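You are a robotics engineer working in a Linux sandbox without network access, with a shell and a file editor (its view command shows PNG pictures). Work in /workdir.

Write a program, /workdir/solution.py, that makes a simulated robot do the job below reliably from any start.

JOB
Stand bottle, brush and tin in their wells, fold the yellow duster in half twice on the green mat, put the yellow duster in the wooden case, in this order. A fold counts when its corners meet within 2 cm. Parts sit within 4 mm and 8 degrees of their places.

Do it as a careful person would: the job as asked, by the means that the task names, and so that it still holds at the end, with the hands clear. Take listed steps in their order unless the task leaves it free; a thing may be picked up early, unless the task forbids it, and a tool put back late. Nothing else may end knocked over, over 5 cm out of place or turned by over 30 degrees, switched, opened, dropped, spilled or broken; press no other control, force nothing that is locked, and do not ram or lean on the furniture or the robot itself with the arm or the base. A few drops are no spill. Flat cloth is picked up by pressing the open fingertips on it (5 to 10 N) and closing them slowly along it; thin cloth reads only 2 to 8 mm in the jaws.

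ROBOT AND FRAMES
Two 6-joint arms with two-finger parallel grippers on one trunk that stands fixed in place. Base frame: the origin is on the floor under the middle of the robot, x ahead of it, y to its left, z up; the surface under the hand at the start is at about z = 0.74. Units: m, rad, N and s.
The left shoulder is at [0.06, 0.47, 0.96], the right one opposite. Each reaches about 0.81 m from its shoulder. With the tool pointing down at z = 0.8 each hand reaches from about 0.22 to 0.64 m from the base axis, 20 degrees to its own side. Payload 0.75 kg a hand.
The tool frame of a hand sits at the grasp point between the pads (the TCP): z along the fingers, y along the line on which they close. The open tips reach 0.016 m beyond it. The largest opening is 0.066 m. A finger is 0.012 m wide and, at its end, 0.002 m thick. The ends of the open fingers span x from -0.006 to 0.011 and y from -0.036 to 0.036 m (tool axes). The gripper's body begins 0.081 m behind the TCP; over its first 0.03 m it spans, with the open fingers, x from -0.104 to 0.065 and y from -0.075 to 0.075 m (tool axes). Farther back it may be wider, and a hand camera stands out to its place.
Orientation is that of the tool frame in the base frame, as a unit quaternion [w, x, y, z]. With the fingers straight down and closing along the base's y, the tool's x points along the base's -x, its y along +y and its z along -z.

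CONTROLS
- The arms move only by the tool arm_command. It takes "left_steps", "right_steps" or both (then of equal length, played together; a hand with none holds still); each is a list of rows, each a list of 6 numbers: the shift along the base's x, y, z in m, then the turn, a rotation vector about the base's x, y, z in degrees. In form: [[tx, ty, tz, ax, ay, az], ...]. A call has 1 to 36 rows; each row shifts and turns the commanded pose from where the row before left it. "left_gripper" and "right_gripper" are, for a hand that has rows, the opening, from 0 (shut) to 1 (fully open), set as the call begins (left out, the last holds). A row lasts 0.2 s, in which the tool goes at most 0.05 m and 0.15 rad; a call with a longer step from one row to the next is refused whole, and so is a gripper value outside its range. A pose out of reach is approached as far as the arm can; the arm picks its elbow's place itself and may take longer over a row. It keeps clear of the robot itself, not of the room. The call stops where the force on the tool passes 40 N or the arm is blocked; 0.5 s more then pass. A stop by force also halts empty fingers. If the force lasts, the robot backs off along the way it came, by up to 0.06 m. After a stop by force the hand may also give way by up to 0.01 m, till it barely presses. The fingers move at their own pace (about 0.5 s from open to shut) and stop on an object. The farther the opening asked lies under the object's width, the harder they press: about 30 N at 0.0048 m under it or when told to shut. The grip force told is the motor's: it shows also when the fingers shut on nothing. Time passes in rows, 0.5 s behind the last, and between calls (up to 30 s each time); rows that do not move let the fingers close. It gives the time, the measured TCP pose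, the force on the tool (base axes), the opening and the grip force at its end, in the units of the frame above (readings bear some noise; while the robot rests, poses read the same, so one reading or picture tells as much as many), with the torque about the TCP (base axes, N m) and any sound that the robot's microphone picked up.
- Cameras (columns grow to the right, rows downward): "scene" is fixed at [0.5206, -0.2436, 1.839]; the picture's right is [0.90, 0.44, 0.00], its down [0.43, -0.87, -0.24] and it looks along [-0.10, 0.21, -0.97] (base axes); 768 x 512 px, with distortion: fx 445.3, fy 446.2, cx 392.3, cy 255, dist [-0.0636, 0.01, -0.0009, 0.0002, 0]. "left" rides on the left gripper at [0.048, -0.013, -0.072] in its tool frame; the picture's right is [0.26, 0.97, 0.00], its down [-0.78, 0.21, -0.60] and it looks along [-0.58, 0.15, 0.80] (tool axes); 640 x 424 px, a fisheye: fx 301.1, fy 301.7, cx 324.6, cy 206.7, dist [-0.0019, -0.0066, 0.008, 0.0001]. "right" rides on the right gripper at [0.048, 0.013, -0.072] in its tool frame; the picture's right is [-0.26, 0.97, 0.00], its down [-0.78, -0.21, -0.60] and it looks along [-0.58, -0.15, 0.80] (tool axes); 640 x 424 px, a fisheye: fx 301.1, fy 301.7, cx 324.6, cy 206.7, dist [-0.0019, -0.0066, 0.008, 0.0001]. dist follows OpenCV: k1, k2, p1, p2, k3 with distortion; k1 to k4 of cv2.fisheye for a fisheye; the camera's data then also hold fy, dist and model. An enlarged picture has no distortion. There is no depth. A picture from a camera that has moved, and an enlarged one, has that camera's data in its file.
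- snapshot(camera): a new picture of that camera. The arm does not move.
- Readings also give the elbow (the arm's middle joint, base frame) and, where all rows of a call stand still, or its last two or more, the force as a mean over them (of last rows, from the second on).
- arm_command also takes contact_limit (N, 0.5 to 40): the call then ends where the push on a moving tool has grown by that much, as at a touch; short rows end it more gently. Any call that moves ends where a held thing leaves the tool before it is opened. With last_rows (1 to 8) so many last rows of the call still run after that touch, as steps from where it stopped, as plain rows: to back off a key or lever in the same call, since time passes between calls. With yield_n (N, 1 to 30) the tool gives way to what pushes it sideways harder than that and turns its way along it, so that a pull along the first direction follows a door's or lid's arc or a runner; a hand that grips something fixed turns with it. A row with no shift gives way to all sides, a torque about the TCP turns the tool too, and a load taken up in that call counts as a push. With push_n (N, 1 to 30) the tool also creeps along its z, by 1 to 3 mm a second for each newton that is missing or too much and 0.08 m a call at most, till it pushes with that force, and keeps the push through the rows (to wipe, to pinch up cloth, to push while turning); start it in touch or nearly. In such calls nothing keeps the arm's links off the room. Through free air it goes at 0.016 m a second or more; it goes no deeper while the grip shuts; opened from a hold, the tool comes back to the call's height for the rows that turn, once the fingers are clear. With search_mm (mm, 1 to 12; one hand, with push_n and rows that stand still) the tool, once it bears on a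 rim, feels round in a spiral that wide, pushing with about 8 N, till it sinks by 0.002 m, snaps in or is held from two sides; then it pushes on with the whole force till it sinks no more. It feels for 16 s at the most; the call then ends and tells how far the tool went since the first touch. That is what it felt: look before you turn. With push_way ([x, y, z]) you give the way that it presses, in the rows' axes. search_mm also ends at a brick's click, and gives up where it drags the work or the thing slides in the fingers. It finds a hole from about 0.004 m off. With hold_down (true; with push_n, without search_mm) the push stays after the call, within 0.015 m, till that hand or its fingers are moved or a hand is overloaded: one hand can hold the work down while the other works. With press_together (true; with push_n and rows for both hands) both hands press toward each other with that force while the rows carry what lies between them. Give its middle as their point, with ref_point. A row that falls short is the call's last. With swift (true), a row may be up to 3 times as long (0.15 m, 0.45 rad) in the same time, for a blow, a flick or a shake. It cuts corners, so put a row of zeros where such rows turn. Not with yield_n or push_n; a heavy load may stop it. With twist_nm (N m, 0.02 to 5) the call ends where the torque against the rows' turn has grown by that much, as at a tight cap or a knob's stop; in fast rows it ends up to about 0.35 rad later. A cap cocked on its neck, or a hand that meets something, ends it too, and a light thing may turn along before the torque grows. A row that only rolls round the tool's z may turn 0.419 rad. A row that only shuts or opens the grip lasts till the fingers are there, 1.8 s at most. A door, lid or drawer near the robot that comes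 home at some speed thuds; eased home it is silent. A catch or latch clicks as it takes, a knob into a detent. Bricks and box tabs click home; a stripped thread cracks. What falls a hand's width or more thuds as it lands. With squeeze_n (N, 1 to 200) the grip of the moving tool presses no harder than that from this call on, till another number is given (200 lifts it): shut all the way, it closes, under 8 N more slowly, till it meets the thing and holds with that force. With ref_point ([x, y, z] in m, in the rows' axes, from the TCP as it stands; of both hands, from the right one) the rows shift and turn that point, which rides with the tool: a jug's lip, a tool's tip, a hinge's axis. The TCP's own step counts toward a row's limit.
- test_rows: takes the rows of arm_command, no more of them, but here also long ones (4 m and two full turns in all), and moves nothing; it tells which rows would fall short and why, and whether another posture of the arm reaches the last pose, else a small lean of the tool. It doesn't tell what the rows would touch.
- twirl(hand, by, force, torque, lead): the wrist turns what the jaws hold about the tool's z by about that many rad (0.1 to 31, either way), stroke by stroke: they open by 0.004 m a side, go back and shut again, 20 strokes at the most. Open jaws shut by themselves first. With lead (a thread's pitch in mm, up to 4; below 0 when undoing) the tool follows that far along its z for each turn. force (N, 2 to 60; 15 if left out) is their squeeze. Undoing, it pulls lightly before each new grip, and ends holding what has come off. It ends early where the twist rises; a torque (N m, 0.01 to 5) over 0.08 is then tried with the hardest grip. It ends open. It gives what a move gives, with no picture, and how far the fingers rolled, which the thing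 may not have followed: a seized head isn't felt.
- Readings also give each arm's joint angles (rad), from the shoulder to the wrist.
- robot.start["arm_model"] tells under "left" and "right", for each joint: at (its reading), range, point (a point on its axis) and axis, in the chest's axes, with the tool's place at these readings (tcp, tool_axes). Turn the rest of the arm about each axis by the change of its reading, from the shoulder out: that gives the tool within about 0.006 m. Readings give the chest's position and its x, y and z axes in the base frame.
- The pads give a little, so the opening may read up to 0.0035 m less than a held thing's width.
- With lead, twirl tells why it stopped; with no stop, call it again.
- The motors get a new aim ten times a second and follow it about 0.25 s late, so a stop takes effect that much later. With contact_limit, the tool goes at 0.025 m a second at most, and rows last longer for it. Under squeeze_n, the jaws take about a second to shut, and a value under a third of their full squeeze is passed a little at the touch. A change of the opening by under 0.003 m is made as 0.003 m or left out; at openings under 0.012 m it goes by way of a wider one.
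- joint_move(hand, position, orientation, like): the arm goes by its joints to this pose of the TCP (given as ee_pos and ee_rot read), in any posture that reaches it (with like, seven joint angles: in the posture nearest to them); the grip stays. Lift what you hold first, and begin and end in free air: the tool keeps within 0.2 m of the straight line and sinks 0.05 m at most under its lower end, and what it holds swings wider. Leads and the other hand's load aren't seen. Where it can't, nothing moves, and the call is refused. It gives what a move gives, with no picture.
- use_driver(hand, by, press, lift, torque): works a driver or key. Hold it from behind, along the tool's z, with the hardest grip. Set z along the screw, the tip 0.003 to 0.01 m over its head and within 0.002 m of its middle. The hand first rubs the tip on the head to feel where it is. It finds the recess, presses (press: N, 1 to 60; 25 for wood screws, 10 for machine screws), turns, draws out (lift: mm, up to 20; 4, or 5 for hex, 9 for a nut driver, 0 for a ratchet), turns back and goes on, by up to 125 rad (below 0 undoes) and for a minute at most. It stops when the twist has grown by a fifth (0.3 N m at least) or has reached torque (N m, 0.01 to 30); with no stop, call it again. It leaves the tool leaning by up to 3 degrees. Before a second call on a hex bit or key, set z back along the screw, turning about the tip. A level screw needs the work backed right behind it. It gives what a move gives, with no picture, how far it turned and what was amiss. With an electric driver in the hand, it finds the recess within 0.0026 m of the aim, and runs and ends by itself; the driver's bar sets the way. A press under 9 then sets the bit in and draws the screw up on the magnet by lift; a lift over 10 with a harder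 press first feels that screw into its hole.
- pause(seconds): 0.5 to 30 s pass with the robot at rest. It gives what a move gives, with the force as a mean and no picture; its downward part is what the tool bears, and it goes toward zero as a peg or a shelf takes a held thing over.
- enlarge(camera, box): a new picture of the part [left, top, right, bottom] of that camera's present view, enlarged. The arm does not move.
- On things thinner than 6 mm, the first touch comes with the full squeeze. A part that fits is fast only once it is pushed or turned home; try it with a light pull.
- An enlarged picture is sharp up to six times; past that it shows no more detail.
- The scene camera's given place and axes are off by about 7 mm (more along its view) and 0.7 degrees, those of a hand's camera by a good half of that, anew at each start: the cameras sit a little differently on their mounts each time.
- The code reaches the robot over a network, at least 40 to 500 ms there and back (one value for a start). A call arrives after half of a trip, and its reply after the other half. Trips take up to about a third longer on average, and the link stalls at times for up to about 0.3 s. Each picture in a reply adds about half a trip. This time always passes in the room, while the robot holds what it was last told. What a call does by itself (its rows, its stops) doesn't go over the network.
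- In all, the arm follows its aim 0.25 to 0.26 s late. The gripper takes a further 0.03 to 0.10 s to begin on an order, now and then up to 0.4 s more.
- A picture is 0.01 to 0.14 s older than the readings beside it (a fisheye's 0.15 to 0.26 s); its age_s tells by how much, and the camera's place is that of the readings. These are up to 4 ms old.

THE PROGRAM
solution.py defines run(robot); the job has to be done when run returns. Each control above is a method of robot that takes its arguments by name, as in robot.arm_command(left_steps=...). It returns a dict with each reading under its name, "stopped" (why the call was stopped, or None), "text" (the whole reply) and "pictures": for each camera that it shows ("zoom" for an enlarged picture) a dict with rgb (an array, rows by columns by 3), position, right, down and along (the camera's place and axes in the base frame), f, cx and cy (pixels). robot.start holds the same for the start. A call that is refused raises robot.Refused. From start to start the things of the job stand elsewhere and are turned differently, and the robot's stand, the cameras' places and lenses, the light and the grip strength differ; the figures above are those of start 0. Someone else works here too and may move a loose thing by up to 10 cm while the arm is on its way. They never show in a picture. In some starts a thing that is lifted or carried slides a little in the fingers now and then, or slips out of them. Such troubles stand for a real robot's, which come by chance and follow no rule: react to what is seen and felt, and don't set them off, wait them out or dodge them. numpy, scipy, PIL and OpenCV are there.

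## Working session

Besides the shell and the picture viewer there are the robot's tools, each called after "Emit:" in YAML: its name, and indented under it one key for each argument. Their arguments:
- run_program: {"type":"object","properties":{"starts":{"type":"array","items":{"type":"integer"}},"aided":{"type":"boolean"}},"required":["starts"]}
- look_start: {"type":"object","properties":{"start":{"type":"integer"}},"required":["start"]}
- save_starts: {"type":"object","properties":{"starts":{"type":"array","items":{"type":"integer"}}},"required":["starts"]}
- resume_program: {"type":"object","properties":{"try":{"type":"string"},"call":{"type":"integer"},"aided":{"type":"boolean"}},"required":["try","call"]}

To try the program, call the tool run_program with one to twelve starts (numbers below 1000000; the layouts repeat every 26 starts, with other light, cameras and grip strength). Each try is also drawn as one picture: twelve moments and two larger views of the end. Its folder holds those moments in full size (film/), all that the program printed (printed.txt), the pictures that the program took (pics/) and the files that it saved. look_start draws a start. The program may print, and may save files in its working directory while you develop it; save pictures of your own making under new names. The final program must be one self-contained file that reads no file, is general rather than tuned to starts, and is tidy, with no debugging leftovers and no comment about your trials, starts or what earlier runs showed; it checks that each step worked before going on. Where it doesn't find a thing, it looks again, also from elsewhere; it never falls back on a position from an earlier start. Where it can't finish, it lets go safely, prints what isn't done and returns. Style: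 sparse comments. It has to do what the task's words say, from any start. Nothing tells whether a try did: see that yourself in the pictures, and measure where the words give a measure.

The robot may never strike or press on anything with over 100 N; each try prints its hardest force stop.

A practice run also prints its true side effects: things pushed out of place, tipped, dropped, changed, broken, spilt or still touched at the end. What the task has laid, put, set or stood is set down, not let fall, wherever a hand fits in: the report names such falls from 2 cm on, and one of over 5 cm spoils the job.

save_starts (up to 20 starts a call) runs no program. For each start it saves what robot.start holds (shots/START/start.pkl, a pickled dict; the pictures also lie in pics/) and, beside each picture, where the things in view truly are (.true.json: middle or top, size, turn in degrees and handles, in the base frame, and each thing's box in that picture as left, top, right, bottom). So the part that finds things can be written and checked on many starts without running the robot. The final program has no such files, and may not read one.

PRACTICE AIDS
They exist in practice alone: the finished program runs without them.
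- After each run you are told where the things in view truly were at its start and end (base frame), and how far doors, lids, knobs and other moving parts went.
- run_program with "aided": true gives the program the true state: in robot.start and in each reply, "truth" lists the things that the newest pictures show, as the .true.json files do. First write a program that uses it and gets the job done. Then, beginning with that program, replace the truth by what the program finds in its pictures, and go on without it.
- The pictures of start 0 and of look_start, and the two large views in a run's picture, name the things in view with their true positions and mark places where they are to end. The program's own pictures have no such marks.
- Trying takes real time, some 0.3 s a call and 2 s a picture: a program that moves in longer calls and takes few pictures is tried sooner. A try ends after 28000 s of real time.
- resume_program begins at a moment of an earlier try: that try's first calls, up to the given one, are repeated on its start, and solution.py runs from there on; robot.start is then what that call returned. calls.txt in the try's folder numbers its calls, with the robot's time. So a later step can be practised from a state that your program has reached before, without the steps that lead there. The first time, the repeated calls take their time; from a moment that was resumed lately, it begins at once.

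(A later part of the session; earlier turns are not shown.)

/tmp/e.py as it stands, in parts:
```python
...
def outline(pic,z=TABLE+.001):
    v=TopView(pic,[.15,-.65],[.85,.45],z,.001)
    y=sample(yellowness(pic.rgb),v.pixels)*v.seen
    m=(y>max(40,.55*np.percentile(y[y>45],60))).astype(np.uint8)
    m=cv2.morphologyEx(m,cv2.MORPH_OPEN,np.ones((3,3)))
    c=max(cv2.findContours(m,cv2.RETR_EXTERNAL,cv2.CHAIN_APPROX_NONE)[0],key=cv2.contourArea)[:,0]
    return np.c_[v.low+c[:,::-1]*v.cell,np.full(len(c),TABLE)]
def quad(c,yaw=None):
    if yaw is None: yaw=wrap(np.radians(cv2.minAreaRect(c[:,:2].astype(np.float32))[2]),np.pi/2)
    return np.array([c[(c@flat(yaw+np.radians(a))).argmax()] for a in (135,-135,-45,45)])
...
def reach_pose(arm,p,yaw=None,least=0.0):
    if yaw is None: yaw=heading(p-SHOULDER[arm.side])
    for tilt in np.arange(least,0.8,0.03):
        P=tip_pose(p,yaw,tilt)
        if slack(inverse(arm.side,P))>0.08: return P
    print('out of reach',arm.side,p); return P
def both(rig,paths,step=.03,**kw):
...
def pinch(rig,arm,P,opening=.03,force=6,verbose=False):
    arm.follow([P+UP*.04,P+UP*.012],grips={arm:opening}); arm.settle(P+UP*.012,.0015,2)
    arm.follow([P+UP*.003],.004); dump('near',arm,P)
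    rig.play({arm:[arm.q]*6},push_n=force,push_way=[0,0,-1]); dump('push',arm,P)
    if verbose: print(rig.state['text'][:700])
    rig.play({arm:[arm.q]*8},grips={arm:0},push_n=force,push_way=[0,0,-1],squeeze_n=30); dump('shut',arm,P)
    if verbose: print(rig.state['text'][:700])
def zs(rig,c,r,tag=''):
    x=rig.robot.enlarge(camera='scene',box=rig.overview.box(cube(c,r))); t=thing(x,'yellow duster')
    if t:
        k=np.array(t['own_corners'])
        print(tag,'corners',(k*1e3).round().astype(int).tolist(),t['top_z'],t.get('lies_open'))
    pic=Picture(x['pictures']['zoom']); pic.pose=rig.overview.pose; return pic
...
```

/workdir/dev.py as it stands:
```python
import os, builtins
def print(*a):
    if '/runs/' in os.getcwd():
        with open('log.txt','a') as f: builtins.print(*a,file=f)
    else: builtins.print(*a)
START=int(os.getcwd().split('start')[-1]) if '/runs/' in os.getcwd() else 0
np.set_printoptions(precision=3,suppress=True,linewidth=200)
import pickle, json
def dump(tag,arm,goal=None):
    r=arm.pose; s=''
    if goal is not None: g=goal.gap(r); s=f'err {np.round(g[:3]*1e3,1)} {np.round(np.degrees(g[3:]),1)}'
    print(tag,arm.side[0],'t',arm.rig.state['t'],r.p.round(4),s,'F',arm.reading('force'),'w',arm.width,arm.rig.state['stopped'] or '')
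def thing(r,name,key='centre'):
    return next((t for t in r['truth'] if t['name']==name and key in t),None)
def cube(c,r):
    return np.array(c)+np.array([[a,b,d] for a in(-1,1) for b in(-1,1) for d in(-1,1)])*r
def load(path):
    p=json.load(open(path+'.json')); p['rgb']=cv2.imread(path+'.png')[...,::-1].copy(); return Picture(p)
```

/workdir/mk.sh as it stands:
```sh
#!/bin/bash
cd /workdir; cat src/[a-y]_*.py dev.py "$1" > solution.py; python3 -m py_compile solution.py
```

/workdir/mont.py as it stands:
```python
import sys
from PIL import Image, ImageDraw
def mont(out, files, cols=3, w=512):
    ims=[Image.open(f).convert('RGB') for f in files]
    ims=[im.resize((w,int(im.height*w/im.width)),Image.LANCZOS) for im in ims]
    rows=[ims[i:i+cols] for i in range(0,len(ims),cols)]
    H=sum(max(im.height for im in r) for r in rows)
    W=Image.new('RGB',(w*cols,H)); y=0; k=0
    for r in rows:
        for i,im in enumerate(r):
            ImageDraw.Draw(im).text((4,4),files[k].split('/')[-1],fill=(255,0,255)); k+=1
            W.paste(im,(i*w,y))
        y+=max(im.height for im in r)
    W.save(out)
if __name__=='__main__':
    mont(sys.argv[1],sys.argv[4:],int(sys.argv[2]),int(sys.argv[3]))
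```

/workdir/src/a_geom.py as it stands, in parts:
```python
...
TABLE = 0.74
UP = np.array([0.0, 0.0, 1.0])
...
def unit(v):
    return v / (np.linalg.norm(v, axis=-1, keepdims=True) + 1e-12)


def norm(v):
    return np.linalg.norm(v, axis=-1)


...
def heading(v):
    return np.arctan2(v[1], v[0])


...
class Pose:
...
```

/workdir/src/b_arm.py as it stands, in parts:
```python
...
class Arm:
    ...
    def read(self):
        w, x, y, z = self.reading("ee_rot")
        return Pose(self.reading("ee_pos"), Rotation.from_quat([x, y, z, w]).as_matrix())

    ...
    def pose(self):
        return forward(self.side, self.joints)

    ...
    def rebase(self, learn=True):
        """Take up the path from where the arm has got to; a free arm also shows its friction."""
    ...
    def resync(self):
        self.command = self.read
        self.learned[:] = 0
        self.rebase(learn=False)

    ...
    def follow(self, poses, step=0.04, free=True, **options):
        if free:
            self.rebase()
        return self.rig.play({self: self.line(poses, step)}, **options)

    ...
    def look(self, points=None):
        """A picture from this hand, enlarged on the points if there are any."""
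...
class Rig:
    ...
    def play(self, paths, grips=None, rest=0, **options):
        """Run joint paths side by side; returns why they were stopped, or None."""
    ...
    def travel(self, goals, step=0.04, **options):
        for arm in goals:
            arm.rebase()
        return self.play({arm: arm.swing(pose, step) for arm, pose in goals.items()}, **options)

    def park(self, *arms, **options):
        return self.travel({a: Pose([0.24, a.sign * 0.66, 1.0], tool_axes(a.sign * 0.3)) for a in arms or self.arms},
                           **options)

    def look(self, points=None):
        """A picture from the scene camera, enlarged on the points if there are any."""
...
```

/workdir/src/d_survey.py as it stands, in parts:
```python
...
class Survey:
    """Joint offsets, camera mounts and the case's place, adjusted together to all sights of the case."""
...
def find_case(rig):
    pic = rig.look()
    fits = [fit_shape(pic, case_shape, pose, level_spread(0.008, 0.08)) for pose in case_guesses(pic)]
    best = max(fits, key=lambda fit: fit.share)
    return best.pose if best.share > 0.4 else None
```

Emit:
run_program:
  starts: [13,39,65,91,117,143]
  aided: true

```text
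start 13: the program ran to its end; ended at 166 s after 72 calls; force stops 0; side effects: none; picture: runs/011_start13/film.png
truly, at the start (base frame, m): fluid bottle middle [0.661, 0.303, 0.782], turned -94.0 degrees; record brush middle [0.467, 0.367, 0.759], turned -27.0 degrees; putty tin middle [0.346, 0.286, 0.757], turned -169.0 degrees; yellow duster middle [0.499, -0.167, 0.74], its own corners [[0.367, -0.018, 0.741], [0.369, -0.307, 0.741], [0.622, -0.31, 0.741], [0.62, -0.021, 0.743]], 100% lying open; green mat top [0.435, 0.02, 0.74], turned 90.0 degrees; wooden case top [0.496, 0.16, 0.745], turned -90.0 degrees; wooden case middle [0.525, 0.16, 0.755], turned -90.0 degrees
truly, at the end (base frame, m): fluid bottle middle [0.661, 0.303, 0.782], turned -94.0 degrees; record brush middle [0.467, 0.367, 0.759], turned -27.0 degrees; putty tin middle [0.346, 0.286, 0.757], turned -169.0 degrees; yellow duster middle [0.448, -0.03, 0.749], its own corners [[0.433, 0.003, 0.749], [0.433, -0.036, 0.742], [0.513, -0.122, 0.741], [0.443, -0.033, 0.742]], 25% lying open; green mat top [0.435, 0.02, 0.74], turned 90.0 degrees; wooden case top [0.49, 0.169, 0.745], turned -93.0 degrees; switch spacer middle [0.475, -0.682, 0.807], turned -90.0 degrees; switch spacer middle [0.475, -0.618, 0.807], turned -90.0 degrees; green wafer middle [0.475, -0.65, 0.795], turned -90.0 degrees; switch spacer middle [0.475, -0.618, 0.783], turned -90.0 degrees; selector base middle [0.475, -0.65, 0.8], turned -90.0 degrees; new wafer middle [0.45, -0.845, 0.765], turned -90.0 degrees; scrap tray middle [0.49, -0.45, 0.752], turned -90.0 degrees; scale plate middle [0.545, -0.845, 0.764], turned -90.0 degrees; parking board middle [0.55, -0.845, 0.751], turned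 -90.0 degrees

start 39: the program ran to its end; ended at 132 s after 71 calls; force stops 0; side effects: none; picture: runs/011_start39/film.png
truly, at the start (base frame, m): fluid bottle middle [0.661, 0.303, 0.782], turned -94.0 degrees; record brush middle [0.467, 0.367, 0.759], turned -27.0 degrees; putty tin middle [0.346, 0.286, 0.757], turned -169.0 degrees; yellow duster middle [0.499, -0.167, 0.74], its own corners [[0.367, -0.018, 0.741], [0.369, -0.307, 0.741], [0.622, -0.31, 0.741], [0.62, -0.021, 0.743]], 100% lying open; green mat top [0.435, 0.02, 0.74], turned 90.0 degrees; wooden case top [0.496, 0.16, 0.745], turned -90.0 degrees; wooden case middle [0.525, 0.16, 0.755], turned -90.0 degrees
truly, at the end (base frame, m): fluid bottle middle [0.661, 0.303, 0.782], turned -94.0 degrees; record brush middle [0.467, 0.367, 0.759], turned -27.0 degrees; putty tin middle [0.346, 0.286, 0.757], turned -169.0 degrees; yellow duster middle [0.461, -0.018, 0.75], its own corners [[0.393, 0.012, 0.747], [0.487, -0.024, 0.74], [0.528, -0.114, 0.741], [0.454, 0.034, 0.742]], 31% lying open; green mat top [0.435, 0.02, 0.74], turned 90.0 degrees; wooden case top [0.496, 0.16, 0.745], turned -90.0 degrees; switch spacer middle [0.475, -0.682, 0.807], turned -90.0 degrees; switch spacer middle [0.475, -0.618, 0.807], turned -90.0 degrees; green wafer middle [0.475, -0.65, 0.795], turned -90.0 degrees; switch spacer middle [0.475, -0.618, 0.783], turned -90.0 degrees; selector base middle [0.475, -0.65, 0.8], turned -90.0 degrees; new wafer middle [0.45, -0.845, 0.765], turned -90.0 degrees; scrap tray middle [0.49, -0.45, 0.752], turned -90.0 degrees; scale plate middle [0.545, -0.845, 0.764], turned -90.0 degrees; parking board middle [0.55, -0.845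, 0.751], turned -90.0 degrees

start 65: the program ran to its end; ended at 136 s after 72 calls; force stops 0; side effects: none; picture: runs/011_start65/film.png
truly, at the start (base frame, m): fluid bottle middle [0.661, 0.303, 0.782], turned -94.0 degrees; record brush middle [0.466, 0.367, 0.759], turned -27.0 degrees; putty tin middle [0.345, 0.286, 0.757], turned -169.0 degrees; yellow duster middle [0.499, -0.166, 0.74], its own corners [[0.367, -0.017, 0.741], [0.369, -0.307, 0.741], [0.622, -0.31, 0.741], [0.62, -0.021, 0.743]], 100% lying open; green mat top [0.435, 0.02, 0.74], turned 90.0 degrees; wooden case top [0.496, 0.16, 0.745], turned -90.0 degrees; wooden case middle [0.525, 0.16, 0.755], turned -90.0 degrees
truly, at the end (base frame, m): fluid bottle middle [0.661, 0.303, 0.782], turned -94.0 degrees; record brush middle [0.466, 0.367, 0.759], turned -27.0 degrees; putty tin middle [0.345, 0.286, 0.757], turned -169.0 degrees; yellow duster middle [0.477, -0.199, 0.752], its own corners [[0.503, -0.197, 0.741], [0.49, -0.233, 0.788], [0.472, -0.225, 0.74], [0.55, -0.115, 0.743]], 28% lying open; green mat top [0.435, 0.02, 0.74], turned 90.0 degrees; wooden case top [0.496, 0.16, 0.745], turned -90.0 degrees; switch spacer middle [0.475, -0.682, 0.807], turned -90.0 degrees; switch spacer middle [0.475, -0.618, 0.807], turned -90.0 degrees; green wafer middle [0.475, -0.65, 0.795], turned -90.0 degrees; switch spacer middle [0.475, -0.618, 0.783], turned -90.0 degrees; selector base middle [0.475, -0.65, 0.8], turned -90.0 degrees; new wafer middle [0.45, -0.845, 0.765], turned -90.0 degrees; scrap tray middle [0.49, -0.45, 0.752], turned -90.0 degrees; scale plate middle [0.545, -0.845, 0.764], turned -90.0 degrees; parking board middle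 [0.55, -0.845, 0.751], turned -90.0 degrees

start 91: the program ran to its end; ended at 149 s after 72 calls; force stops 0; side effects: none; picture: runs/011_start91/film.png
truly, at the start (base frame, m): fluid bottle middle [0.661, 0.303, 0.782], turned -94.0 degrees; record brush middle [0.467, 0.367, 0.759], turned -27.0 degrees; putty tin middle [0.346, 0.286, 0.757], turned -169.0 degrees; yellow duster middle [0.499, -0.167, 0.74], its own corners [[0.367, -0.018, 0.741], [0.369, -0.307, 0.741], [0.622, -0.31, 0.741], [0.62, -0.021, 0.743]], 100% lying open; green mat top [0.435, 0.02, 0.74], turned 90.0 degrees; wooden case top [0.496, 0.16, 0.745], turned -90.0 degrees; wooden case middle [0.525, 0.16, 0.755], turned -90.0 degrees
truly, at the end (base frame, m): fluid bottle middle [0.661, 0.303, 0.782], turned -94.0 degrees; record brush middle [0.467, 0.367, 0.759], turned -27.0 degrees; putty tin middle [0.346, 0.286, 0.757], turned -169.0 degrees; yellow duster middle [0.435, -0.072, 0.746], its own corners [[0.422, 0.03, 0.744], [0.418, 0.009, 0.769], [0.518, -0.197, 0.741], [0.477, 0.03, 0.742]], 35% lying open; green mat top [0.435, 0.02, 0.74], turned 90.0 degrees; wooden case top [0.496, 0.16, 0.745], turned -90.0 degrees; switch spacer middle [0.475, -0.682, 0.807], turned -90.0 degrees; switch spacer middle [0.475, -0.618, 0.807], turned -90.0 degrees; green wafer middle [0.475, -0.65, 0.795], turned -90.0 degrees; switch spacer middle [0.475, -0.618, 0.783], turned -90.0 degrees; selector base middle [0.475, -0.65, 0.8], turned -90.0 degrees; new wafer middle [0.45, -0.845, 0.765], turned -90.0 degrees; scrap tray middle [0.49, -0.45, 0.752], turned -90.0 degrees; scale plate middle [0.545, -0.845, 0.764], turned -90.0 degrees

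start 117: the program ran to its end; ended at 153 s after 72 calls; force stops 0; side effects: none; picture: runs/011_start117/film.png
truly, at the start (base frame, m): fluid bottle middle [0.661, 0.303, 0.782], turned -94.0 degrees; record brush middle [0.467, 0.367, 0.759], turned -27.0 degrees; putty tin middle [0.346, 0.286, 0.757], turned -169.0 degrees; yellow duster middle [0.499, -0.167, 0.74], its own corners [[0.367, -0.018, 0.741], [0.369, -0.307, 0.741], [0.622, -0.31, 0.741], [0.62, -0.021, 0.743]], 100% lying open; green mat top [0.435, 0.02, 0.74], turned 90.0 degrees; wooden case top [0.496, 0.16, 0.745], turned -90.0 degrees; wooden case middle [0.525, 0.16, 0.755], turned -90.0 degrees
truly, at the end (base frame, m): fluid bottle middle [0.661, 0.303, 0.782], turned -94.0 degrees; record brush middle [0.467, 0.367, 0.759], turned -27.0 degrees; putty tin middle [0.346, 0.286, 0.757], turned -169.0 degrees; yellow duster middle [0.45, -0.069, 0.748], its own corners [[0.459, 0.015, 0.742], [0.45, -0.001, 0.743], [0.499, -0.07, 0.741], [0.489, 0.004, 0.741]], 26% lying open; green mat top [0.435, 0.02, 0.74], turned 90.0 degrees; wooden case top [0.496, 0.16, 0.745], turned -90.0 degrees; switch spacer middle [0.475, -0.682, 0.807], turned -90.0 degrees; green wafer middle [0.475, -0.65, 0.795], turned -90.0 degrees; selector base middle [0.475, -0.65, 0.8], turned -90.0 degrees; new wafer middle [0.45, -0.845, 0.765], turned -90.0 degrees; scrap tray middle [0.49, -0.45, 0.752], turned -90.0 degrees; scale plate middle [0.545, -0.845, 0.764], turned -90.0 degrees

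start 143: the program ran to its end; ended at 165 s after 71 calls; force stops 0; side effects: none; picture: runs/011_start143/film.png
truly, at the start (base frame, m): fluid bottle middle [0.661, 0.303, 0.782], turned -94.0 degrees; record brush middle [0.467, 0.367, 0.759], turned -27.0 degrees; putty tin middle [0.346, 0.286, 0.757], turned -169.0 degrees; yellow duster middle [0.499, -0.167, 0.74], its own corners [[0.367, -0.018, 0.741], [0.369, -0.307, 0.741], [0.622, -0.31, 0.741], [0.62, -0.021, 0.743]], 100% lying open; green mat top [0.435, 0.02, 0.74], turned 90.0 degrees; wooden case top [0.496, 0.16, 0.745], turned -90.0 degrees; wooden case middle [0.525, 0.16, 0.755], turned -90.0 degrees
truly, at the end (base frame, m): fluid bottle middle [0.661, 0.303, 0.782], turned -94.0 degrees; record brush middle [0.467, 0.367, 0.759], turned -27.0 degrees; putty tin middle [0.346, 0.286, 0.757], turned -169.0 degrees; yellow duster middle [0.491, -0.162, 0.749], its own corners [[0.387, -0.152, 0.741], [0.539, -0.102, 0.759], [0.565, -0.139, 0.762], [0.566, -0.109, 0.743]], 27% lying open; green mat top [0.435, 0.02, 0.74], turned 90.0 degrees; wooden case top [0.496, 0.16, 0.745], turned -90.0 degrees; selector base middle [0.475, -0.65, 0.8], turned -90.0 degrees; new wafer middle [0.45, -0.845, 0.765], turned -90.0 degrees
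```

```bash
cd /workdir; for s in 13 39 65 91 117 143; do echo == $s; grep -E "variant|shut|lift|STOP|hang" runs/011_start$s/log.txt | head -7| cut -c1-140; done; python3 mont.py v/a.png 6 320 $(for s in 13 39 65 91 117 143; do ls runs/011_start$s/pics/*left.png | tail -2 | head -1; done; for s in 13 39 65 91 117 143; do ls runs/011_start$s/pics/*right.png | tail -4 | head -1; done)
```

```text
== 13
variant 0 0.03 0.014 0.014 -45 -135
shut l t 80.1 [ 0.387 -0.031  0.758] err [0.3 0.4 1.3] [-0.1  0.1  0.2] F [-7.5, 12.2, 8.3] w 0.0019 
lift l t 82.6 [ 0.384 -0.059  0.768] err [-2.4  4.2 -8.8] [ 0.5  0.4 -0.2] F [-4.3, 9.6, 2.4] w 0.0019 
shut r t 94.0 [ 0.388 -0.284  0.757] err [-2.   2.4  1.3] [0.4 0.  0.3] F [0.2, 2.0, 9.7] w 0.0 
lift r t 96.7 [ 0.39  -0.284  0.776] err [ 0.5  2.6 -0. ] [ 0.3 -0.4  0.2] F [-0.4, 0.9, 0.2] w 0.0 stopped in row 2 (right hand): the held 
hang corners [[470, 1, 1015], [481, -112, 797], [511, -124, 741], [463, -1, 827]] 1.031 0.15
shut r t 148.2 [ 0.475 -0.059  0.758] err [3.3 0.6 1.9] [-0.3 -1.2  0.1] F [-5.8, -5.6, 10.0] w 0.0023 
== 39
variant 1 0.03 0.014 0.014 -45 -45
shut l t 63.2 [ 0.39  -0.034  0.759] err [ 3.1 -3.   2.7] [-0.7 -0.9 -0.1] F [-4.8, 9.8, 8.1] w 0.0019 
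lift l t 64.7 [ 0.387 -0.061  0.767] err [-0.5  2.4 -9.9] [-0.1 -0.3 -0.2] F [-10.0, 16.8, 3.0] w 0.0017 
shut r t 77.6 [ 0.392 -0.283  0.757] err [0.1 2.9 1.3] [ 0.2 -0.5  0.3] F [-1.1, 2.7, 9.4] w 0.0027 
lift r t 79.1 [ 0.39  -0.285  0.773] err [-1.6  0.8 -2.6] [-0.2  0.   0.3] F [-1.2, -1.2, -0.7] w 0.0 stopped in row 2 (right hand): the hel
hang corners [[469, 4, 1013], [518, 23, 785], [530, -128, 741], [519, 62, 842]] 1.029 0.21
shut r t 119.3 [ 0.475 -0.058  0.758] err [3.3 5.5 1.8] [ 0.8 -1.3 -0.1] F [-1.6, -2.3, 9.4] w 0.0021 
== 65
variant 2 0.03 0.019 0.01 -90 -90
shut l t 71.3 [ 0.39  -0.028  0.758] err [-0.1 -2.4  2. ] [-0.8 -0.4  0. ] F [-6.0, 8.6, 8.9] w 0.0005 
lift l t 72.4 [ 0.389 -0.031  0.768] err [-1.4  2.9 -8.7] [ 0.2  0.5 -0.3] F [-10.6, 15.4, 2.4] w 0.0 
shut r t 82.0 [ 0.394 -0.281  0.757] err [1.9 2.1 0.9] [ 0.2 -0.3  0.1] F [-1.9, 0.0, 9.6] w 0.0073 
lift r t 83.1 [ 0.393 -0.282  0.773] err [ 0.8  1.2 -2.6] [0.2 0.1 0.2] F [2.3, 0.4, -5.0] w 0.0018 
hang corners [[497, -231, 745], [464, -253, 954], [438, -242, 757], [553, -78, 743]] 0.98 0.28
shut r t 122.5 [ 0.456 -0.256  0.757] err [4.5 2.7 0.6] [ 0.1 -0.8  0.2] F [-6.5, -5.0, 8.5] w 0.0018 
== 91
variant 3 0.04 0.024 0.01 -90 -90
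shut l t 75.8 [ 0.395 -0.033  0.759] err [ 0.8 -3.7  2.4] [-1.  -0.1 -0.1] F [-6.9, 8.3, 9.8] w 0.0019 
lift l t 77.4 [ 0.396 -0.036  0.768] err [ 2.1  0.8 -8.8] [-0.4 -0.1  0.1] F [-9.6, 14.7, 3.1] w 0.0019 
shut r t 90.8 [ 0.4   -0.285  0.757] err [2.2 1.7 1. ] [ 0.3 -0.6 -0.5] F [-3.6, -2.5, 9.2] w 0.0025 
lift r t 92.3 [ 0.397 -0.287  0.772] err [-0.8 -0.2 -3.7] [-0.3  0.1 -0.5] F [1.9, 0.1, -5.3] w 0.0024 
hang corners [[477, 19, 954], [469, -252, 946], [466, -260, 755], [512, 23, 753]] 0.975 0.14
shut r t 130.1 [ 0.439 -0.24   0.759] err [ 0.1 -0.3  2.9] [-0.2  0.1 -0.4] F [-2.3, -2.5, 8.9] w 0.0069 
== 117
variant 4 0.03 0.009 0.019 0 0
shut l t 77.1 [ 0.386 -0.041  0.758] err [ 5.1 -7.4  1.7] [-1.8 -1.2  0.3] F [-3.7, 7.3, 7.9] w 0.0027 
lift l t 79.1 [ 0.379 -0.067  0.765] err [ -2.7   4.3 -11.6] [-0.6 -0.5  0.4] F [-7.9, 16.4, 2.5] w 0.0015 
shut r t 89.8 [ 0.387 -0.281  0.757] err [0.5 2.1 1.4] [ 0.3 -0.3 -0.2] F [0.9, -0.4, 11.4] w 0.0015 
lift r t 91.3 [ 0.387 -0.281  0.774] err [ 0.5  2.7 -1.8] [ 0.4 -0.3 -0.3] F [1.2, -0.2, -6.1] w 0.0013 
hang corners [[477, -22, 1046], [488, -242, 975], [537, -205, 789], [491, 60, 870]] 1.072 0.21
shut r t 133.5 [ 0.446 -0.257  0.757] err [-0.2  0.6  1.2] [ 0.2 -0.2 -0.3] F [0.1, -0.4, 10.5] w 0.0015 
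== 143
variant 5 0.03 0.017 0.017 -135 -135
shut l t 81.9 [ 0.391 -0.028  0.759] err [ 0.8 -0.8  4.2] [-1.4 -0.3  0.5] F [1.1, 0.4, 7.8] w 0.0015 
lift l t 83.6 [ 0.391 -0.028  0.759] err [  0.5  23.2 -15.8] [-1.4 -0.5  0.4] F [1.5, 0.5, 7.9] w 0.0015 
shut r t 92.5 [ 0.385 -0.283  0.757] err [0.9 0.1 1.5] [ 0.4 -0.6 -0.2] F [-1.8, -0.3, 9.7] w 0.0017 
lift r t 94.5 [ 0.378 -0.288  0.769] err [-6.6 -4.1 -7.4] [-0.9  1.6 -0.2] F [3.1, 3.2, -4.8] w 0.0016 
STOP stopped in row 4 (left hand): the held thing left the tool; the commanded pose is now the measured one
hang corners [[366, -21, 742], [365, -284, 773], [592, -324, 741], [608, -35, 743]] 0.787 0.99
```

View /workdir/v/a.png

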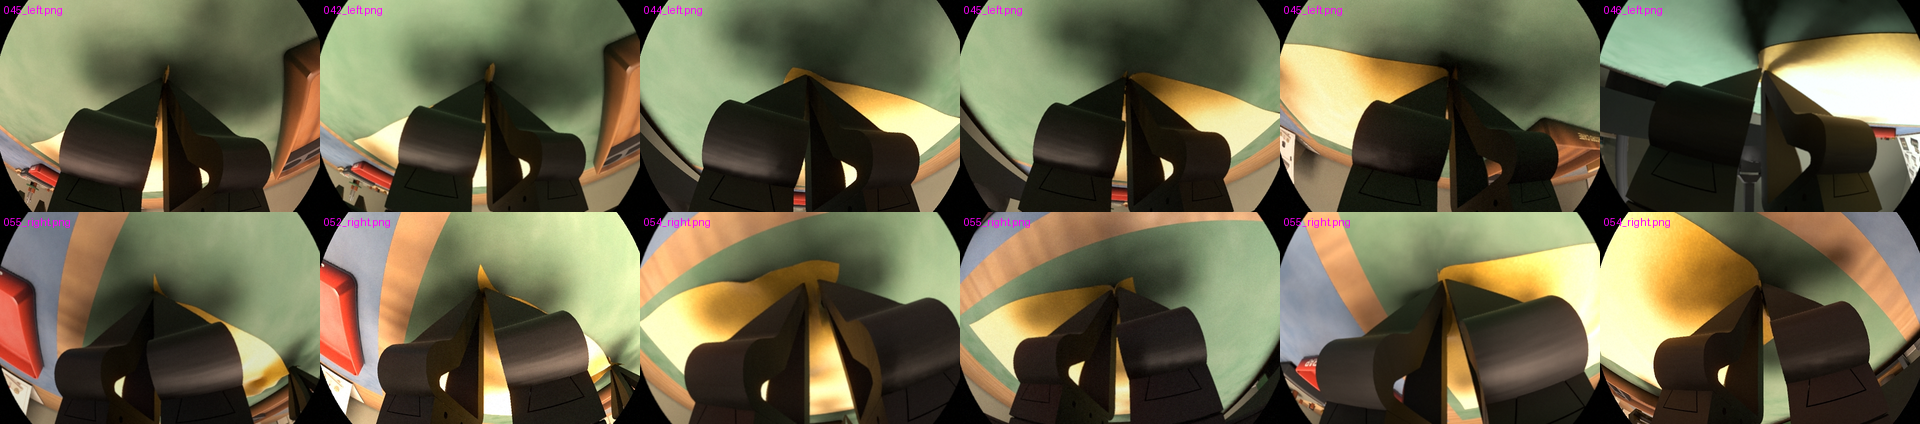

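```bash
cd /workdir && for s in 91 117; do tail -n +11 runs/011_start$s/log.txt | cut -c1-150; done; python3 mont.py v/a.png 5 380 $(for s in 91 117; do ls runs/011_start$s/pics/*.png | tail -10 | head -5; done)
```

```text
hang corners [[477, 19, 954], [469, -252, 946], [466, -260, 755], [512, 23, 753]] 0.975 0.14
draped corners [[291, 26, 801], [286, -249, 787], [476, -256, 741], [478, 30, 743]] 0.817 0.83
far [ 0.478 -0.252  0.74 ] [0.481 0.032 0.74 ]
over corners [[450, 26, 764], [445, -252, 749], [476, -256, 741], [478, 30, 743]] 0.778 0.44
down l t 105.1 [0.455 0.018 0.763]  F [2.9, -3.6, 2.6] w 0.0019 
down r t 105.1 [ 0.455 -0.235  0.763]  F [1.8, 0.8, 4.1] w 0.0024 
fold1 corners [[429, 29, 743], [422, -247, 743], [476, -256, 741], [478, 30, 742]] 0.759 0.44
near r t 125.2 [ 0.438 -0.238  0.759] err [-0.7  2.1  3.5] [ 0.2 -0.1 -0.4] F [2.5, 1.0, 3.3] w 0.0304 
push r t 127.2 [ 0.438 -0.237  0.758] err [-0.1  2.6  1.7] [ 0.3 -0.3 -0.2] F [-2.8, -1.6, 11.7] w 0.0301 
shut r t 130.1 [ 0.439 -0.24   0.759] err [ 0.1 -0.3  2.9] [-0.2  0.1 -0.4] F [-2.3, -2.5, 8.9] w 0.0069 
arc corners [[421, 29, 744], [424, -156, 855], [476, -257, 741], [477, 30, 742]] 0.855 0.42
fold2 corners [[422, 30, 744], [418, 9, 769], [518, -197, 741], [477, 30, 742]] 0.772 0.35
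hang corners [[477, -22, 1046], [488, -242, 975], [537, -205, 789], [491, 60, 870]] 1.072 0.21
draped corners [[238, 11, 781], [279, -233, 801], [458, -272, 741], [476, 16, 743]] 0.829 0.88
far [ 0.461 -0.268  0.74 ] [0.479 0.017 0.74 ]
over corners [[439, -14, 741], [459, -257, 751], [466, -275, 741], [487, 7, 743]] 0.775 0.41
down l t 108.1 [ 0.462 -0.011  0.763]  F [7.6, -15.3, -6.0] w 0.0015 
down r t 108.1 [ 0.469 -0.232  0.763]  F [-7.7, -3.7, 3.1] w 0.0015 
fold1 corners [[455, 11, 742], [458, -264, 743], [466, -275, 741], [490, 6, 741]] 0.76 0.43
near r t 129.0 [ 0.447 -0.258  0.759] err [ 0.8 -0.6  3.4] [ 0.2 -0.4 -0.4] F [2.1, -0.2, 3.0] w 0.0306 
push r t 130.9 [ 0.447 -0.258  0.757] err [ 0.3 -0.4  1.1] [ 0.2 -0.2 -0.4] F [-2.6, -2.1, 13.2] w 0.03 
shut r t 133.5 [ 0.446 -0.257  0.757] err [-0.2  0.6  1.2] [ 0.2 -0.2 -0.3] F [0.1, -0.4, 10.5] w 0.0015 
arc corners [[454, 5, 743], [465, -170, 846], [491, -253, 774], [489, 3, 742]] 0.858 0.34
fold2 corners [[459, 15, 742], [450, -1, 743], [499, -70, 741], [489, 4, 741]] 0.773 0.26
```

View /workdir/v/a.png

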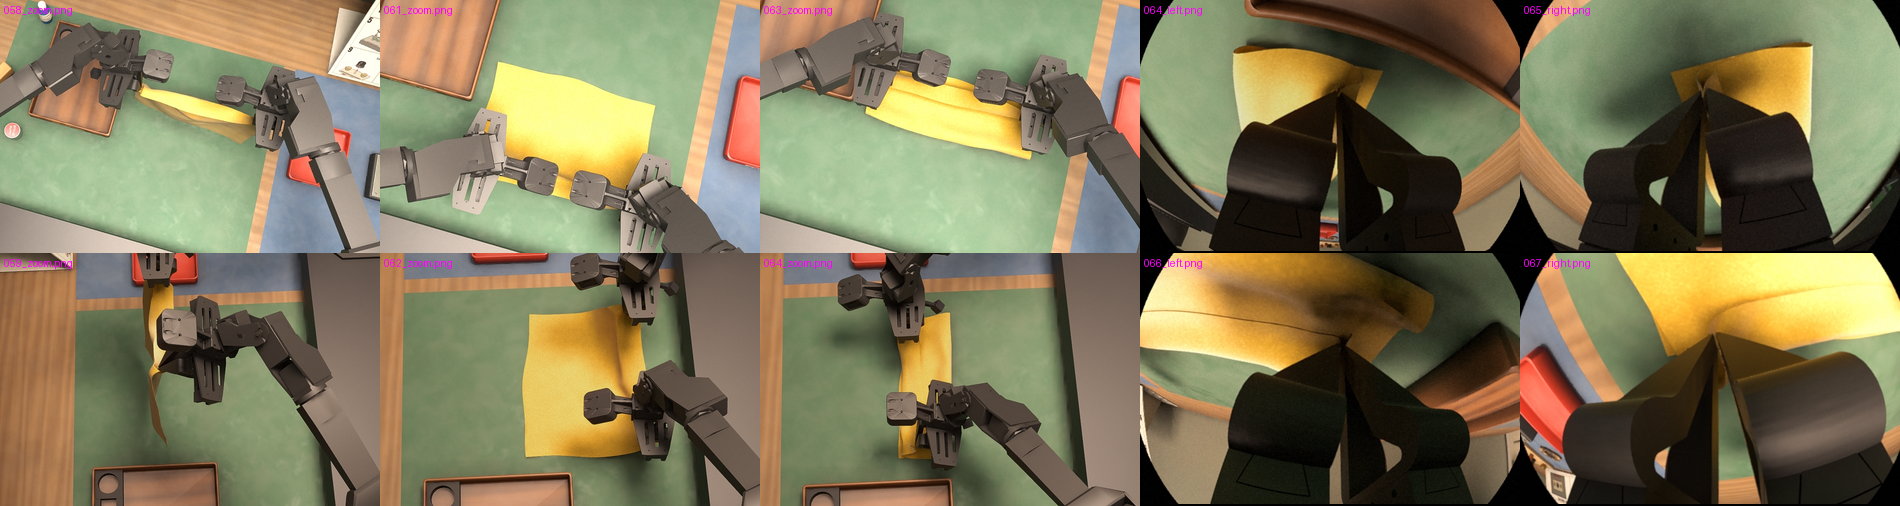

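```bash
cd /workdir && python3 mont.py v/a.png 5 380 $(for s in 91 117; do ls runs/011_start$s/pics/*zoom.png | tail -3; ls runs/011_start$s/pics/*right.png | tail -2; done)
```

```text
(no output)
```

View /workdir/v/a.png

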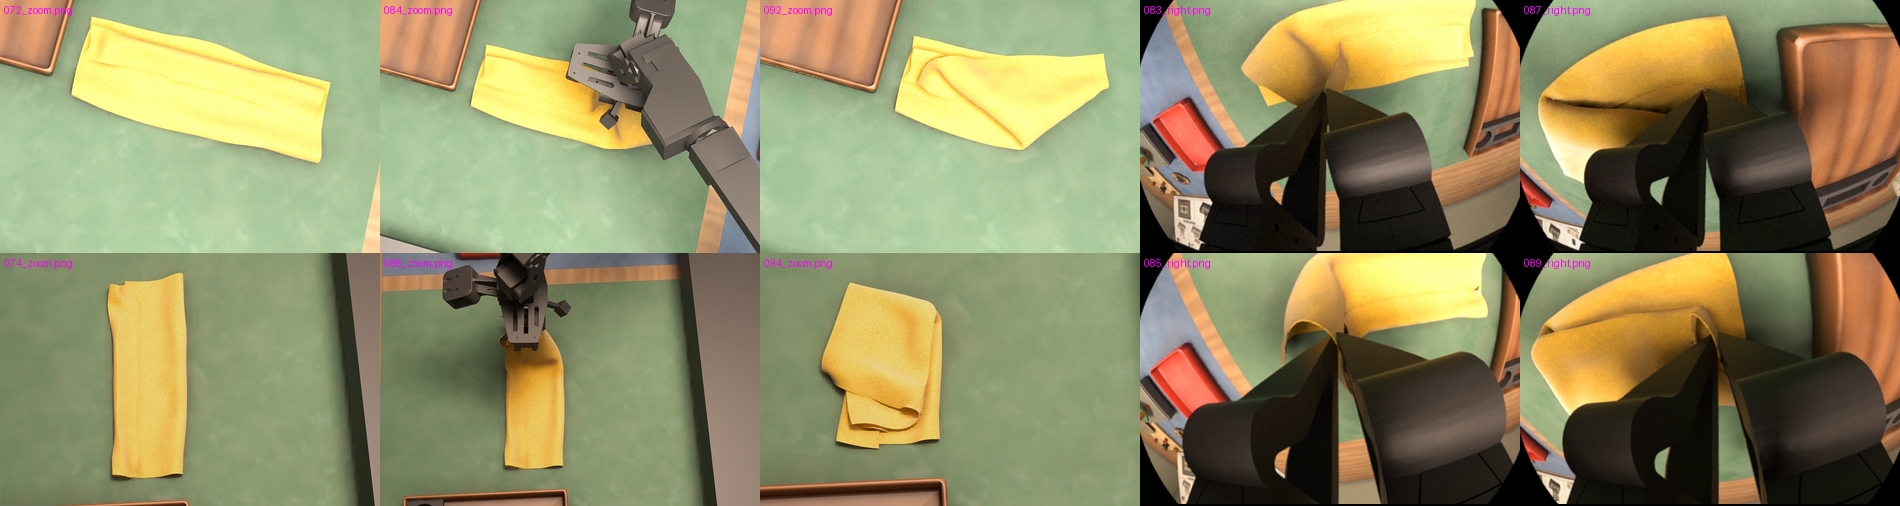

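```bash
cd /workdir && cat >> dev.py <<'E'
def save_state(rig,case,name='state.pkl',**more):
    o=rig.overview
    pickle.dump(dict(arms=[(a.offsets,a.mount_error,a.mount.p,a.mount.R) for a in rig.arms],case=(case.p,case.R),view=(o.pose.p,o.pose.R),start=rig.robot.start,**more),open(name,'wb'))
def restore(robot,path):
    d=pickle.load(open(path,'rb')); now=robot.start; robot.start=d['start']; rig=Rig(robot); robot.start=now
    rig.state=robot.pause(seconds=.5)
    for a,(o,m,p,R) in zip(rig.arms,d['arms']):
        a.offsets,a.mount_error,a.mount=o,m,Pose(p,R); a.resync()
    rig.overview.pose=Pose(*d['view'])
    return rig,Pose(*d['case']),d
E
python3 - <<'E'
s=open('/workdir/cl.py').read()
s=s.replace("        print(tag,'corners'","        rig.true=k\n        print(tag,'corners'")
s=s.replace("; dump('near',arm,P)","").replace("; dump('push',arm,P)","")
open('/workdir/cl.py','w').write(s)
E
cat > e5.py <<'E'
def run(robot):
    rig=Rig(robot); rig.park(); L,R=rig.arms
    sv=Survey(rig,find_case(rig)); sv.run()
    A,B,C,D=k=quad(outline(zs(rig,[.5,-.15,TABLE],[.3,.35,0],'start'))); gauge=(k-rig.true).mean(0)*[1,1,0]; print('gauge',gauge)
    save_state(rig,sv.case,gauge=gauge)
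    V=START//26%3; op=[.04,.04,.05][V]; press=[0,1,1][V]; print('variant',V)
    ix=op/2+.006; iy=.012
    u=unit(D-A+C-B); v=unit(A-B); yaw=heading(u); W=norm(A-B); N=norm(D-A)
    PL=reach_pose(L,A+u*ix-v*iy,yaw-np.pi/2); PR=reach_pose(R,B+u*ix+v*iy,yaw+np.pi/2,.2)
    rig.travel({L:PL+UP*.08,R:PR+UP*.08})
    pinch(rig,L,PL,op); L.look()
    PL=PL+UP*.02-v*.008; L.follow([PL],.01,free=False); dump('lift',L,PL)
    pinch(rig,R,PR,op); R.look()
    R.follow([PR+UP*.02],.01,free=False); dump('lift',R,PR+UP*.02)
    w=W/2-iy-.002; n=N-ix-op/2
    c=.03-W/2; xn=.30
    def at(x,z): return {L:reach_pose(L,np.array([x,c+w,TABLE+z]),-np.pi/2,.2),R:reach_pose(R,np.array([x,c-w,TABLE+z]),np.pi/2,.2)}
    def go(pts,step=.03):
        P=[at(*p) for p in pts]; L.rebase(); R.rebase(); both(rig,{a:[p[a] for p in P] for a in (L,R)},step)
    go([(.42,n*.7),(.40,n+.03),(xn-.035,n+.02)]); rig.robot.pause(seconds=1); zs(rig,[.3,c,.85],[.2,.25,.1],'hang')
    go([(xn-.02,n),(xn+n/2+.005,n/2-.005),(xn+n*.65,n*.37)],.02); pic=zs(rig,[.4,c,.78],[.15,.22,.04],'draped'); L.look(); R.look()
    C,D=rig.true[2:]+gauge; c=(C+D)[1]/2; xn=(C+D)[0]/2
    go([(xn+n*.55,n*.45),(xn+.08,.06),(xn+ix,.025)],.015); zs(rig,[.36,c,.78],[.15,.22,.04],'over'); L.look(); R.look()
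    go([(xn+ix,.006)],.01); dump('down',L); dump('down',R)
    kw=dict(push_n=2,push_way=[0,0,-1]) if press else {}
    if press: rig.play({L:[L.q]*5,R:[R.q]*5},**kw); dump('pressed',L); dump('pressed',R)
    rig.play({L:[L.q]*5,R:[R.q]*5},grips={L:op,R:op},**kw); L.look(); R.look(); go([(xn+ix,.08)],.015); rig.park()
    zs(rig,[.36,c,TABLE],[.1,.18,0],'fold1')
E
cat cl.py e5.py > /tmp/e.py && ./mk.sh /tmp/e.py
```

```text
(no output)
```

Emit:
run_program:
  starts: [13,39,65]
  aided: true

```text
start 13: the program ran to its end; ended at 134 s after 61 calls; force stops 0; side effects: none; picture: runs/012_start13/film.png
truly, at the start (base frame, m): fluid bottle middle [0.661, 0.303, 0.782], turned -94.0 degrees; record brush middle [0.467, 0.367, 0.759], turned -27.0 degrees; putty tin middle [0.346, 0.286, 0.757], turned -169.0 degrees; yellow duster middle [0.499, -0.167, 0.74], its own corners [[0.367, -0.018, 0.741], [0.369, -0.307, 0.741], [0.622, -0.31, 0.741], [0.62, -0.021, 0.743]], 100% lying open; green mat top [0.435, 0.02, 0.74], turned 90.0 degrees; wooden case top [0.496, 0.16, 0.745], turned -90.0 degrees; wooden case middle [0.525, 0.16, 0.755], turned -90.0 degrees
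truly, at the end (base frame, m): fluid bottle middle [0.661, 0.303, 0.782], turned -94.0 degrees; record brush middle [0.467, 0.367, 0.759], turned -27.0 degrees; putty tin middle [0.346, 0.286, 0.757], turned -169.0 degrees; yellow duster middle [0.319, -0.118, 0.742], its own corners [[0.273, 0.028, 0.742], [0.252, -0.25, 0.741], [0.263, -0.264, 0.741], [0.262, 0.024, 0.741]], 53% lying open; green mat top [0.435, 0.02, 0.74], turned 90.0 degrees; wooden case top [0.496, 0.16, 0.745], turned -90.0 degrees; switch spacer middle [0.475, -0.682, 0.807], turned -90.0 degrees; switch spacer middle [0.475, -0.618, 0.807], turned -90.0 degrees; green wafer middle [0.475, -0.65, 0.795], turned -90.0 degrees; switch spacer middle [0.475, -0.618, 0.783], turned -90.0 degrees; selector base middle [0.475, -0.65, 0.8], turned -90.0 degrees; new wafer middle [0.45, -0.845, 0.765], turned -90.0 degrees; scrap tray middle [0.49, -0.45, 0.752], turned -90.0 degrees; scale plate middle [0.545, -0.845, 0.764], turned -90.0 degrees; parking board middle [0.55, -0.845, 0.751], turned -90.0 degrees

start 39: the program ran to its end; ended at 107 s after 62 calls; force stops 0; side effects: none; picture: runs/012_start39/film.png
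truly, at the start (base frame, m): fluid bottle middle [0.661, 0.303, 0.782], turned -94.0 degrees; record brush middle [0.467, 0.367, 0.759], turned -27.0 degrees; putty tin middle [0.346, 0.286, 0.757], turned -169.0 degrees; yellow duster middle [0.499, -0.167, 0.74], its own corners [[0.367, -0.018, 0.741], [0.369, -0.307, 0.741], [0.622, -0.31, 0.741], [0.62, -0.021, 0.743]], 100% lying open; green mat top [0.435, 0.02, 0.74], turned 90.0 degrees; wooden case top [0.496, 0.16, 0.745], turned -90.0 degrees; wooden case middle [0.525, 0.16, 0.755], turned -90.0 degrees
truly, at the end (base frame, m): fluid bottle middle [0.661, 0.303, 0.782], turned -94.0 degrees; record brush middle [0.467, 0.367, 0.759], turned -27.0 degrees; putty tin middle [0.346, 0.286, 0.757], turned -169.0 degrees; yellow duster middle [0.331, -0.117, 0.742], its own corners [[0.29, 0.03, 0.743], [0.269, -0.253, 0.742], [0.268, -0.262, 0.741], [0.269, 0.027, 0.741]], 54% lying open; green mat top [0.435, 0.02, 0.74], turned 90.0 degrees; wooden case top [0.496, 0.16, 0.745], turned -90.0 degrees; switch spacer middle [0.475, -0.682, 0.807], turned -90.0 degrees; switch spacer middle [0.475, -0.618, 0.807], turned -90.0 degrees; green wafer middle [0.475, -0.65, 0.795], turned -90.0 degrees; switch spacer middle [0.475, -0.682, 0.783], turned -90.0 degrees; switch spacer middle [0.475, -0.618, 0.783], turned -90.0 degrees; selector base middle [0.475, -0.65, 0.8], turned -90.0 degrees; new wafer middle [0.45, -0.845, 0.765], turned -90.0 degrees; scrap tray middle [0.49, -0.45, 0.752], turned -90.0 degrees; scale plate middle [0.545, -0.845, 0.764], turned -90.0 degrees; parking board middle [0.55, -0.845, 0.751], turned -90.0 degrees

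start 65: the program ran to its end; ended at 109 s after 62 calls; force stops 0; side effects: none; picture: runs/012_start65/film.png
truly, at the start (base frame, m): fluid bottle middle [0.661, 0.303, 0.782], turned -94.0 degrees; record brush middle [0.466, 0.367, 0.759], turned -27.0 degrees; putty tin middle [0.345, 0.286, 0.757], turned -169.0 degrees; yellow duster middle [0.499, -0.166, 0.74], its own corners [[0.367, -0.017, 0.741], [0.369, -0.307, 0.741], [0.622, -0.31, 0.741], [0.62, -0.021, 0.743]], 100% lying open; green mat top [0.435, 0.02, 0.74], turned 90.0 degrees; wooden case top [0.496, 0.16, 0.745], turned -90.0 degrees; wooden case middle [0.525, 0.16, 0.755], turned -90.0 degrees
truly, at the end (base frame, m): fluid bottle middle [0.661, 0.303, 0.782], turned -94.0 degrees; record brush middle [0.466, 0.367, 0.759], turned -27.0 degrees; putty tin middle [0.345, 0.286, 0.757], turned -169.0 degrees; yellow duster middle [0.333, -0.127, 0.743], its own corners [[0.317, 0.014, 0.742], [0.273, -0.262, 0.742], [0.271, -0.268, 0.741], [0.289, 0.018, 0.741]], 52% lying open; green mat top [0.435, 0.02, 0.74], turned 90.0 degrees; wooden case top [0.496, 0.16, 0.745], turned -90.0 degrees; switch spacer middle [0.475, -0.682, 0.807], turned -90.0 degrees; switch spacer middle [0.475, -0.618, 0.807], turned -90.0 degrees; green wafer middle [0.475, -0.65, 0.795], turned -90.0 degrees; switch spacer middle [0.475, -0.682, 0.783], turned -90.0 degrees; switch spacer middle [0.475, -0.618, 0.783], turned -90.0 degrees; selector base middle [0.475, -0.65, 0.8], turned -90.0 degrees; new wafer middle [0.45, -0.845, 0.765], turned -90.0 degrees; scrap tray middle [0.49, -0.45, 0.752], turned -90.0 degrees; scale plate middle [0.545, -0.845, 0.764], turned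 -90.0 degrees; parking board middle [0.55, -0.845, 0.751], turned -90.0 degrees
```

```bash
cd /workdir; for s in 13 39 65; do cut -c1-140 runs/012_start$s/log.txt; done; python3 mont.py v/a.png 6 320 $(for s in 13 39 65; do ls runs/012_start$s/pics/*.png | tail -6; done)
```

```text
start corners [[367, -18, 741], [369, -307, 741], [622, -310, 741], [620, -21, 743]] 0.743 1.0
gauge [ 0.003  0.003 -0.   ]
variant 0
shut l t 84.9 [ 0.396 -0.033  0.759] err [ 0.2 -3.8  2.4] [-0.7 -0.5  0.3] F [1.2, -2.8, 9.6] w 0.0021 
lift l t 87.0 [ 0.394 -0.035  0.768] err [-1.7  2.7 -8.7] [0.2 0.1 0.2] F [-9.7, 15.3, 2.6] w 0.0021 
shut r t 99.0 [ 0.401 -0.287  0.759] err [3.6 3.  2. ] [ 0.3 -0.8  0.2] F [-7.6, -2.4, 10.2] w 0.0019 
lift r t 101.2 [ 0.397 -0.288  0.771] err [-0.4  1.7 -5.3] [-0.2  0.2  1.1] F [0.1, 0.3, -6.3] w 0.0017 
hang corners [[263, 23, 969], [260, -251, 955], [265, -267, 765], [277, 19, 753]] 0.985 0.13
draped corners [[431, 25, 816], [418, -256, 795], [265, -264, 741], [260, 25, 741]] 0.823 0.74
over corners [[288, 25, 761], [275, -256, 750], [263, -264, 741], [260, 24, 741]] 0.778 0.48
down l t 120.8 [0.29 0.01 0.76]  F [-5.1, 8.4, 5.8] w 0.0021 
down r t 120.8 [ 0.293 -0.246  0.764]  F [-5.8, -2.9, 3.5] w 0.0019 
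fold1 corners [[273, 28, 742], [252, -250, 741], [263, -264, 741], [262, 24, 741]] 0.756 0.53
start corners [[367, -18, 741], [369, -307, 741], [622, -310, 741], [620, -21, 743]] 0.743 1.0
gauge [ 0.004  0.004 -0.   ]
variant 1
shut l t 69.0 [ 0.395 -0.031  0.759] err [-0.9 -2.1  2.8] [-0.7 -0.   0.2] F [-7.1, 9.2, 9.1] w 0.0019 
lift l t 70.1 [ 0.397 -0.035  0.768] err [ 0.4  1.3 -8.6] [-0.2  0.2  0. ] F [-9.9, 15.0, 2.0] w 0.0019 
shut r t 82.6 [ 0.401 -0.287  0.759] err [1.4 1.8 2.6] [ 0.3 -0.4  0.4] F [-5.6, -1.8, 10.3] w 0.0021 
lift r t 83.7 [ 0.402 -0.289  0.774] err [ 2.1 -0.3 -2.3] [-0.3 -0.4 -0.2] F [0.5, 0.4, -6.3] w 0.0021 
hang corners [[264, 23, 961], [262, -247, 952], [257, -267, 762], [280, 20, 748]] 0.982 0.16
draped corners [[431, 24, 816], [416, -254, 795], [271, -262, 741], [282, 22, 740]] 0.828 0.74
over corners [[304, 23, 762], [296, -254, 751], [268, -262, 741], [268, 27, 741]] 0.781 0.52
down l t 96.6 [0.305 0.013 0.76 ]  F [1.6, -0.8, 4.7] w 0.0019 
down r t 96.6 [ 0.304 -0.245  0.763]  F [-1.0, -0.6, 4.5] w 0.0021 
pressed l t 98.2 [0.305 0.013 0.76 ]  F [-0.5, 1.2, 6.6] w 0.0019 
pressed r t 98.2 [ 0.304 -0.244  0.76 ]  F [-2.9, -1.1, 7.8] w 0.0021 
fold1 corners [[290, 30, 743], [269, -253, 742], [268, -262, 741], [269, 27, 741]] 0.759 0.54
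start corners [[367, -17, 741], [369, -307, 741], [622, -310, 741], [620, -21, 743]] 0.743 1.0
gauge [ 0.004  0.006 -0.   ]
variant 2
shut l t 71.3 [ 0.405 -0.03   0.759] err [ 1.7 -2.9  1.9] [-0.8 -0.2  0.2] F [1.1, -3.3, 9.4] w 0.0042 
lift l t 72.9 [ 0.404 -0.031  0.767] err [ 0.9  3.9 -9.5] [ 0.5  0.1 -0. ] F [-9.1, 14.0, 3.1] w 0.0016 
shut r t 82.4 [ 0.405 -0.284  0.758] err [0.9 0.8 1.7] [ 0.3 -0.  -0. ] F [2.3, -0.2, 9.5] w 0.0018 
lift r t 83.5 [ 0.405 -0.285  0.779] err [ 1.4 -0.5  2.3] [-0.1 -0.3 -0. ] F [-0.5, 0.7, -5.9] w 0.0018 
hang corners [[260, 22, 941], [261, -255, 942], [250, -266, 755], [279, 18, 755]] 0.973 0.14
draped corners [[418, 25, 795], [415, -259, 792], [274, -266, 741], [274, 22, 741]] 0.824 0.69
over corners [[302, 21, 748], [291, -266, 750], [271, -268, 741], [278, 21, 741]] 0.78 0.48
down l t 96.9 [0.307 0.01  0.761]  F [-5.7, 8.1, 4.3] w 0.0018 
down r t 96.9 [ 0.308 -0.246  0.762]  F [-3.7, -0.9, 5.1] w 0.0018 
pressed l t 98.5 [0.308 0.009 0.76 ]  F [-5.4, 7.6, 5.5] w 0.0018 
pressed r t 98.5 [ 0.309 -0.246  0.759]  F [-3.9, -0.6, 6.1] w 0.0018 
fold1 corners [[317, 14, 742], [273, -262, 742], [271, -268, 741], [289, 18, 741]] 0.759 0.52
```

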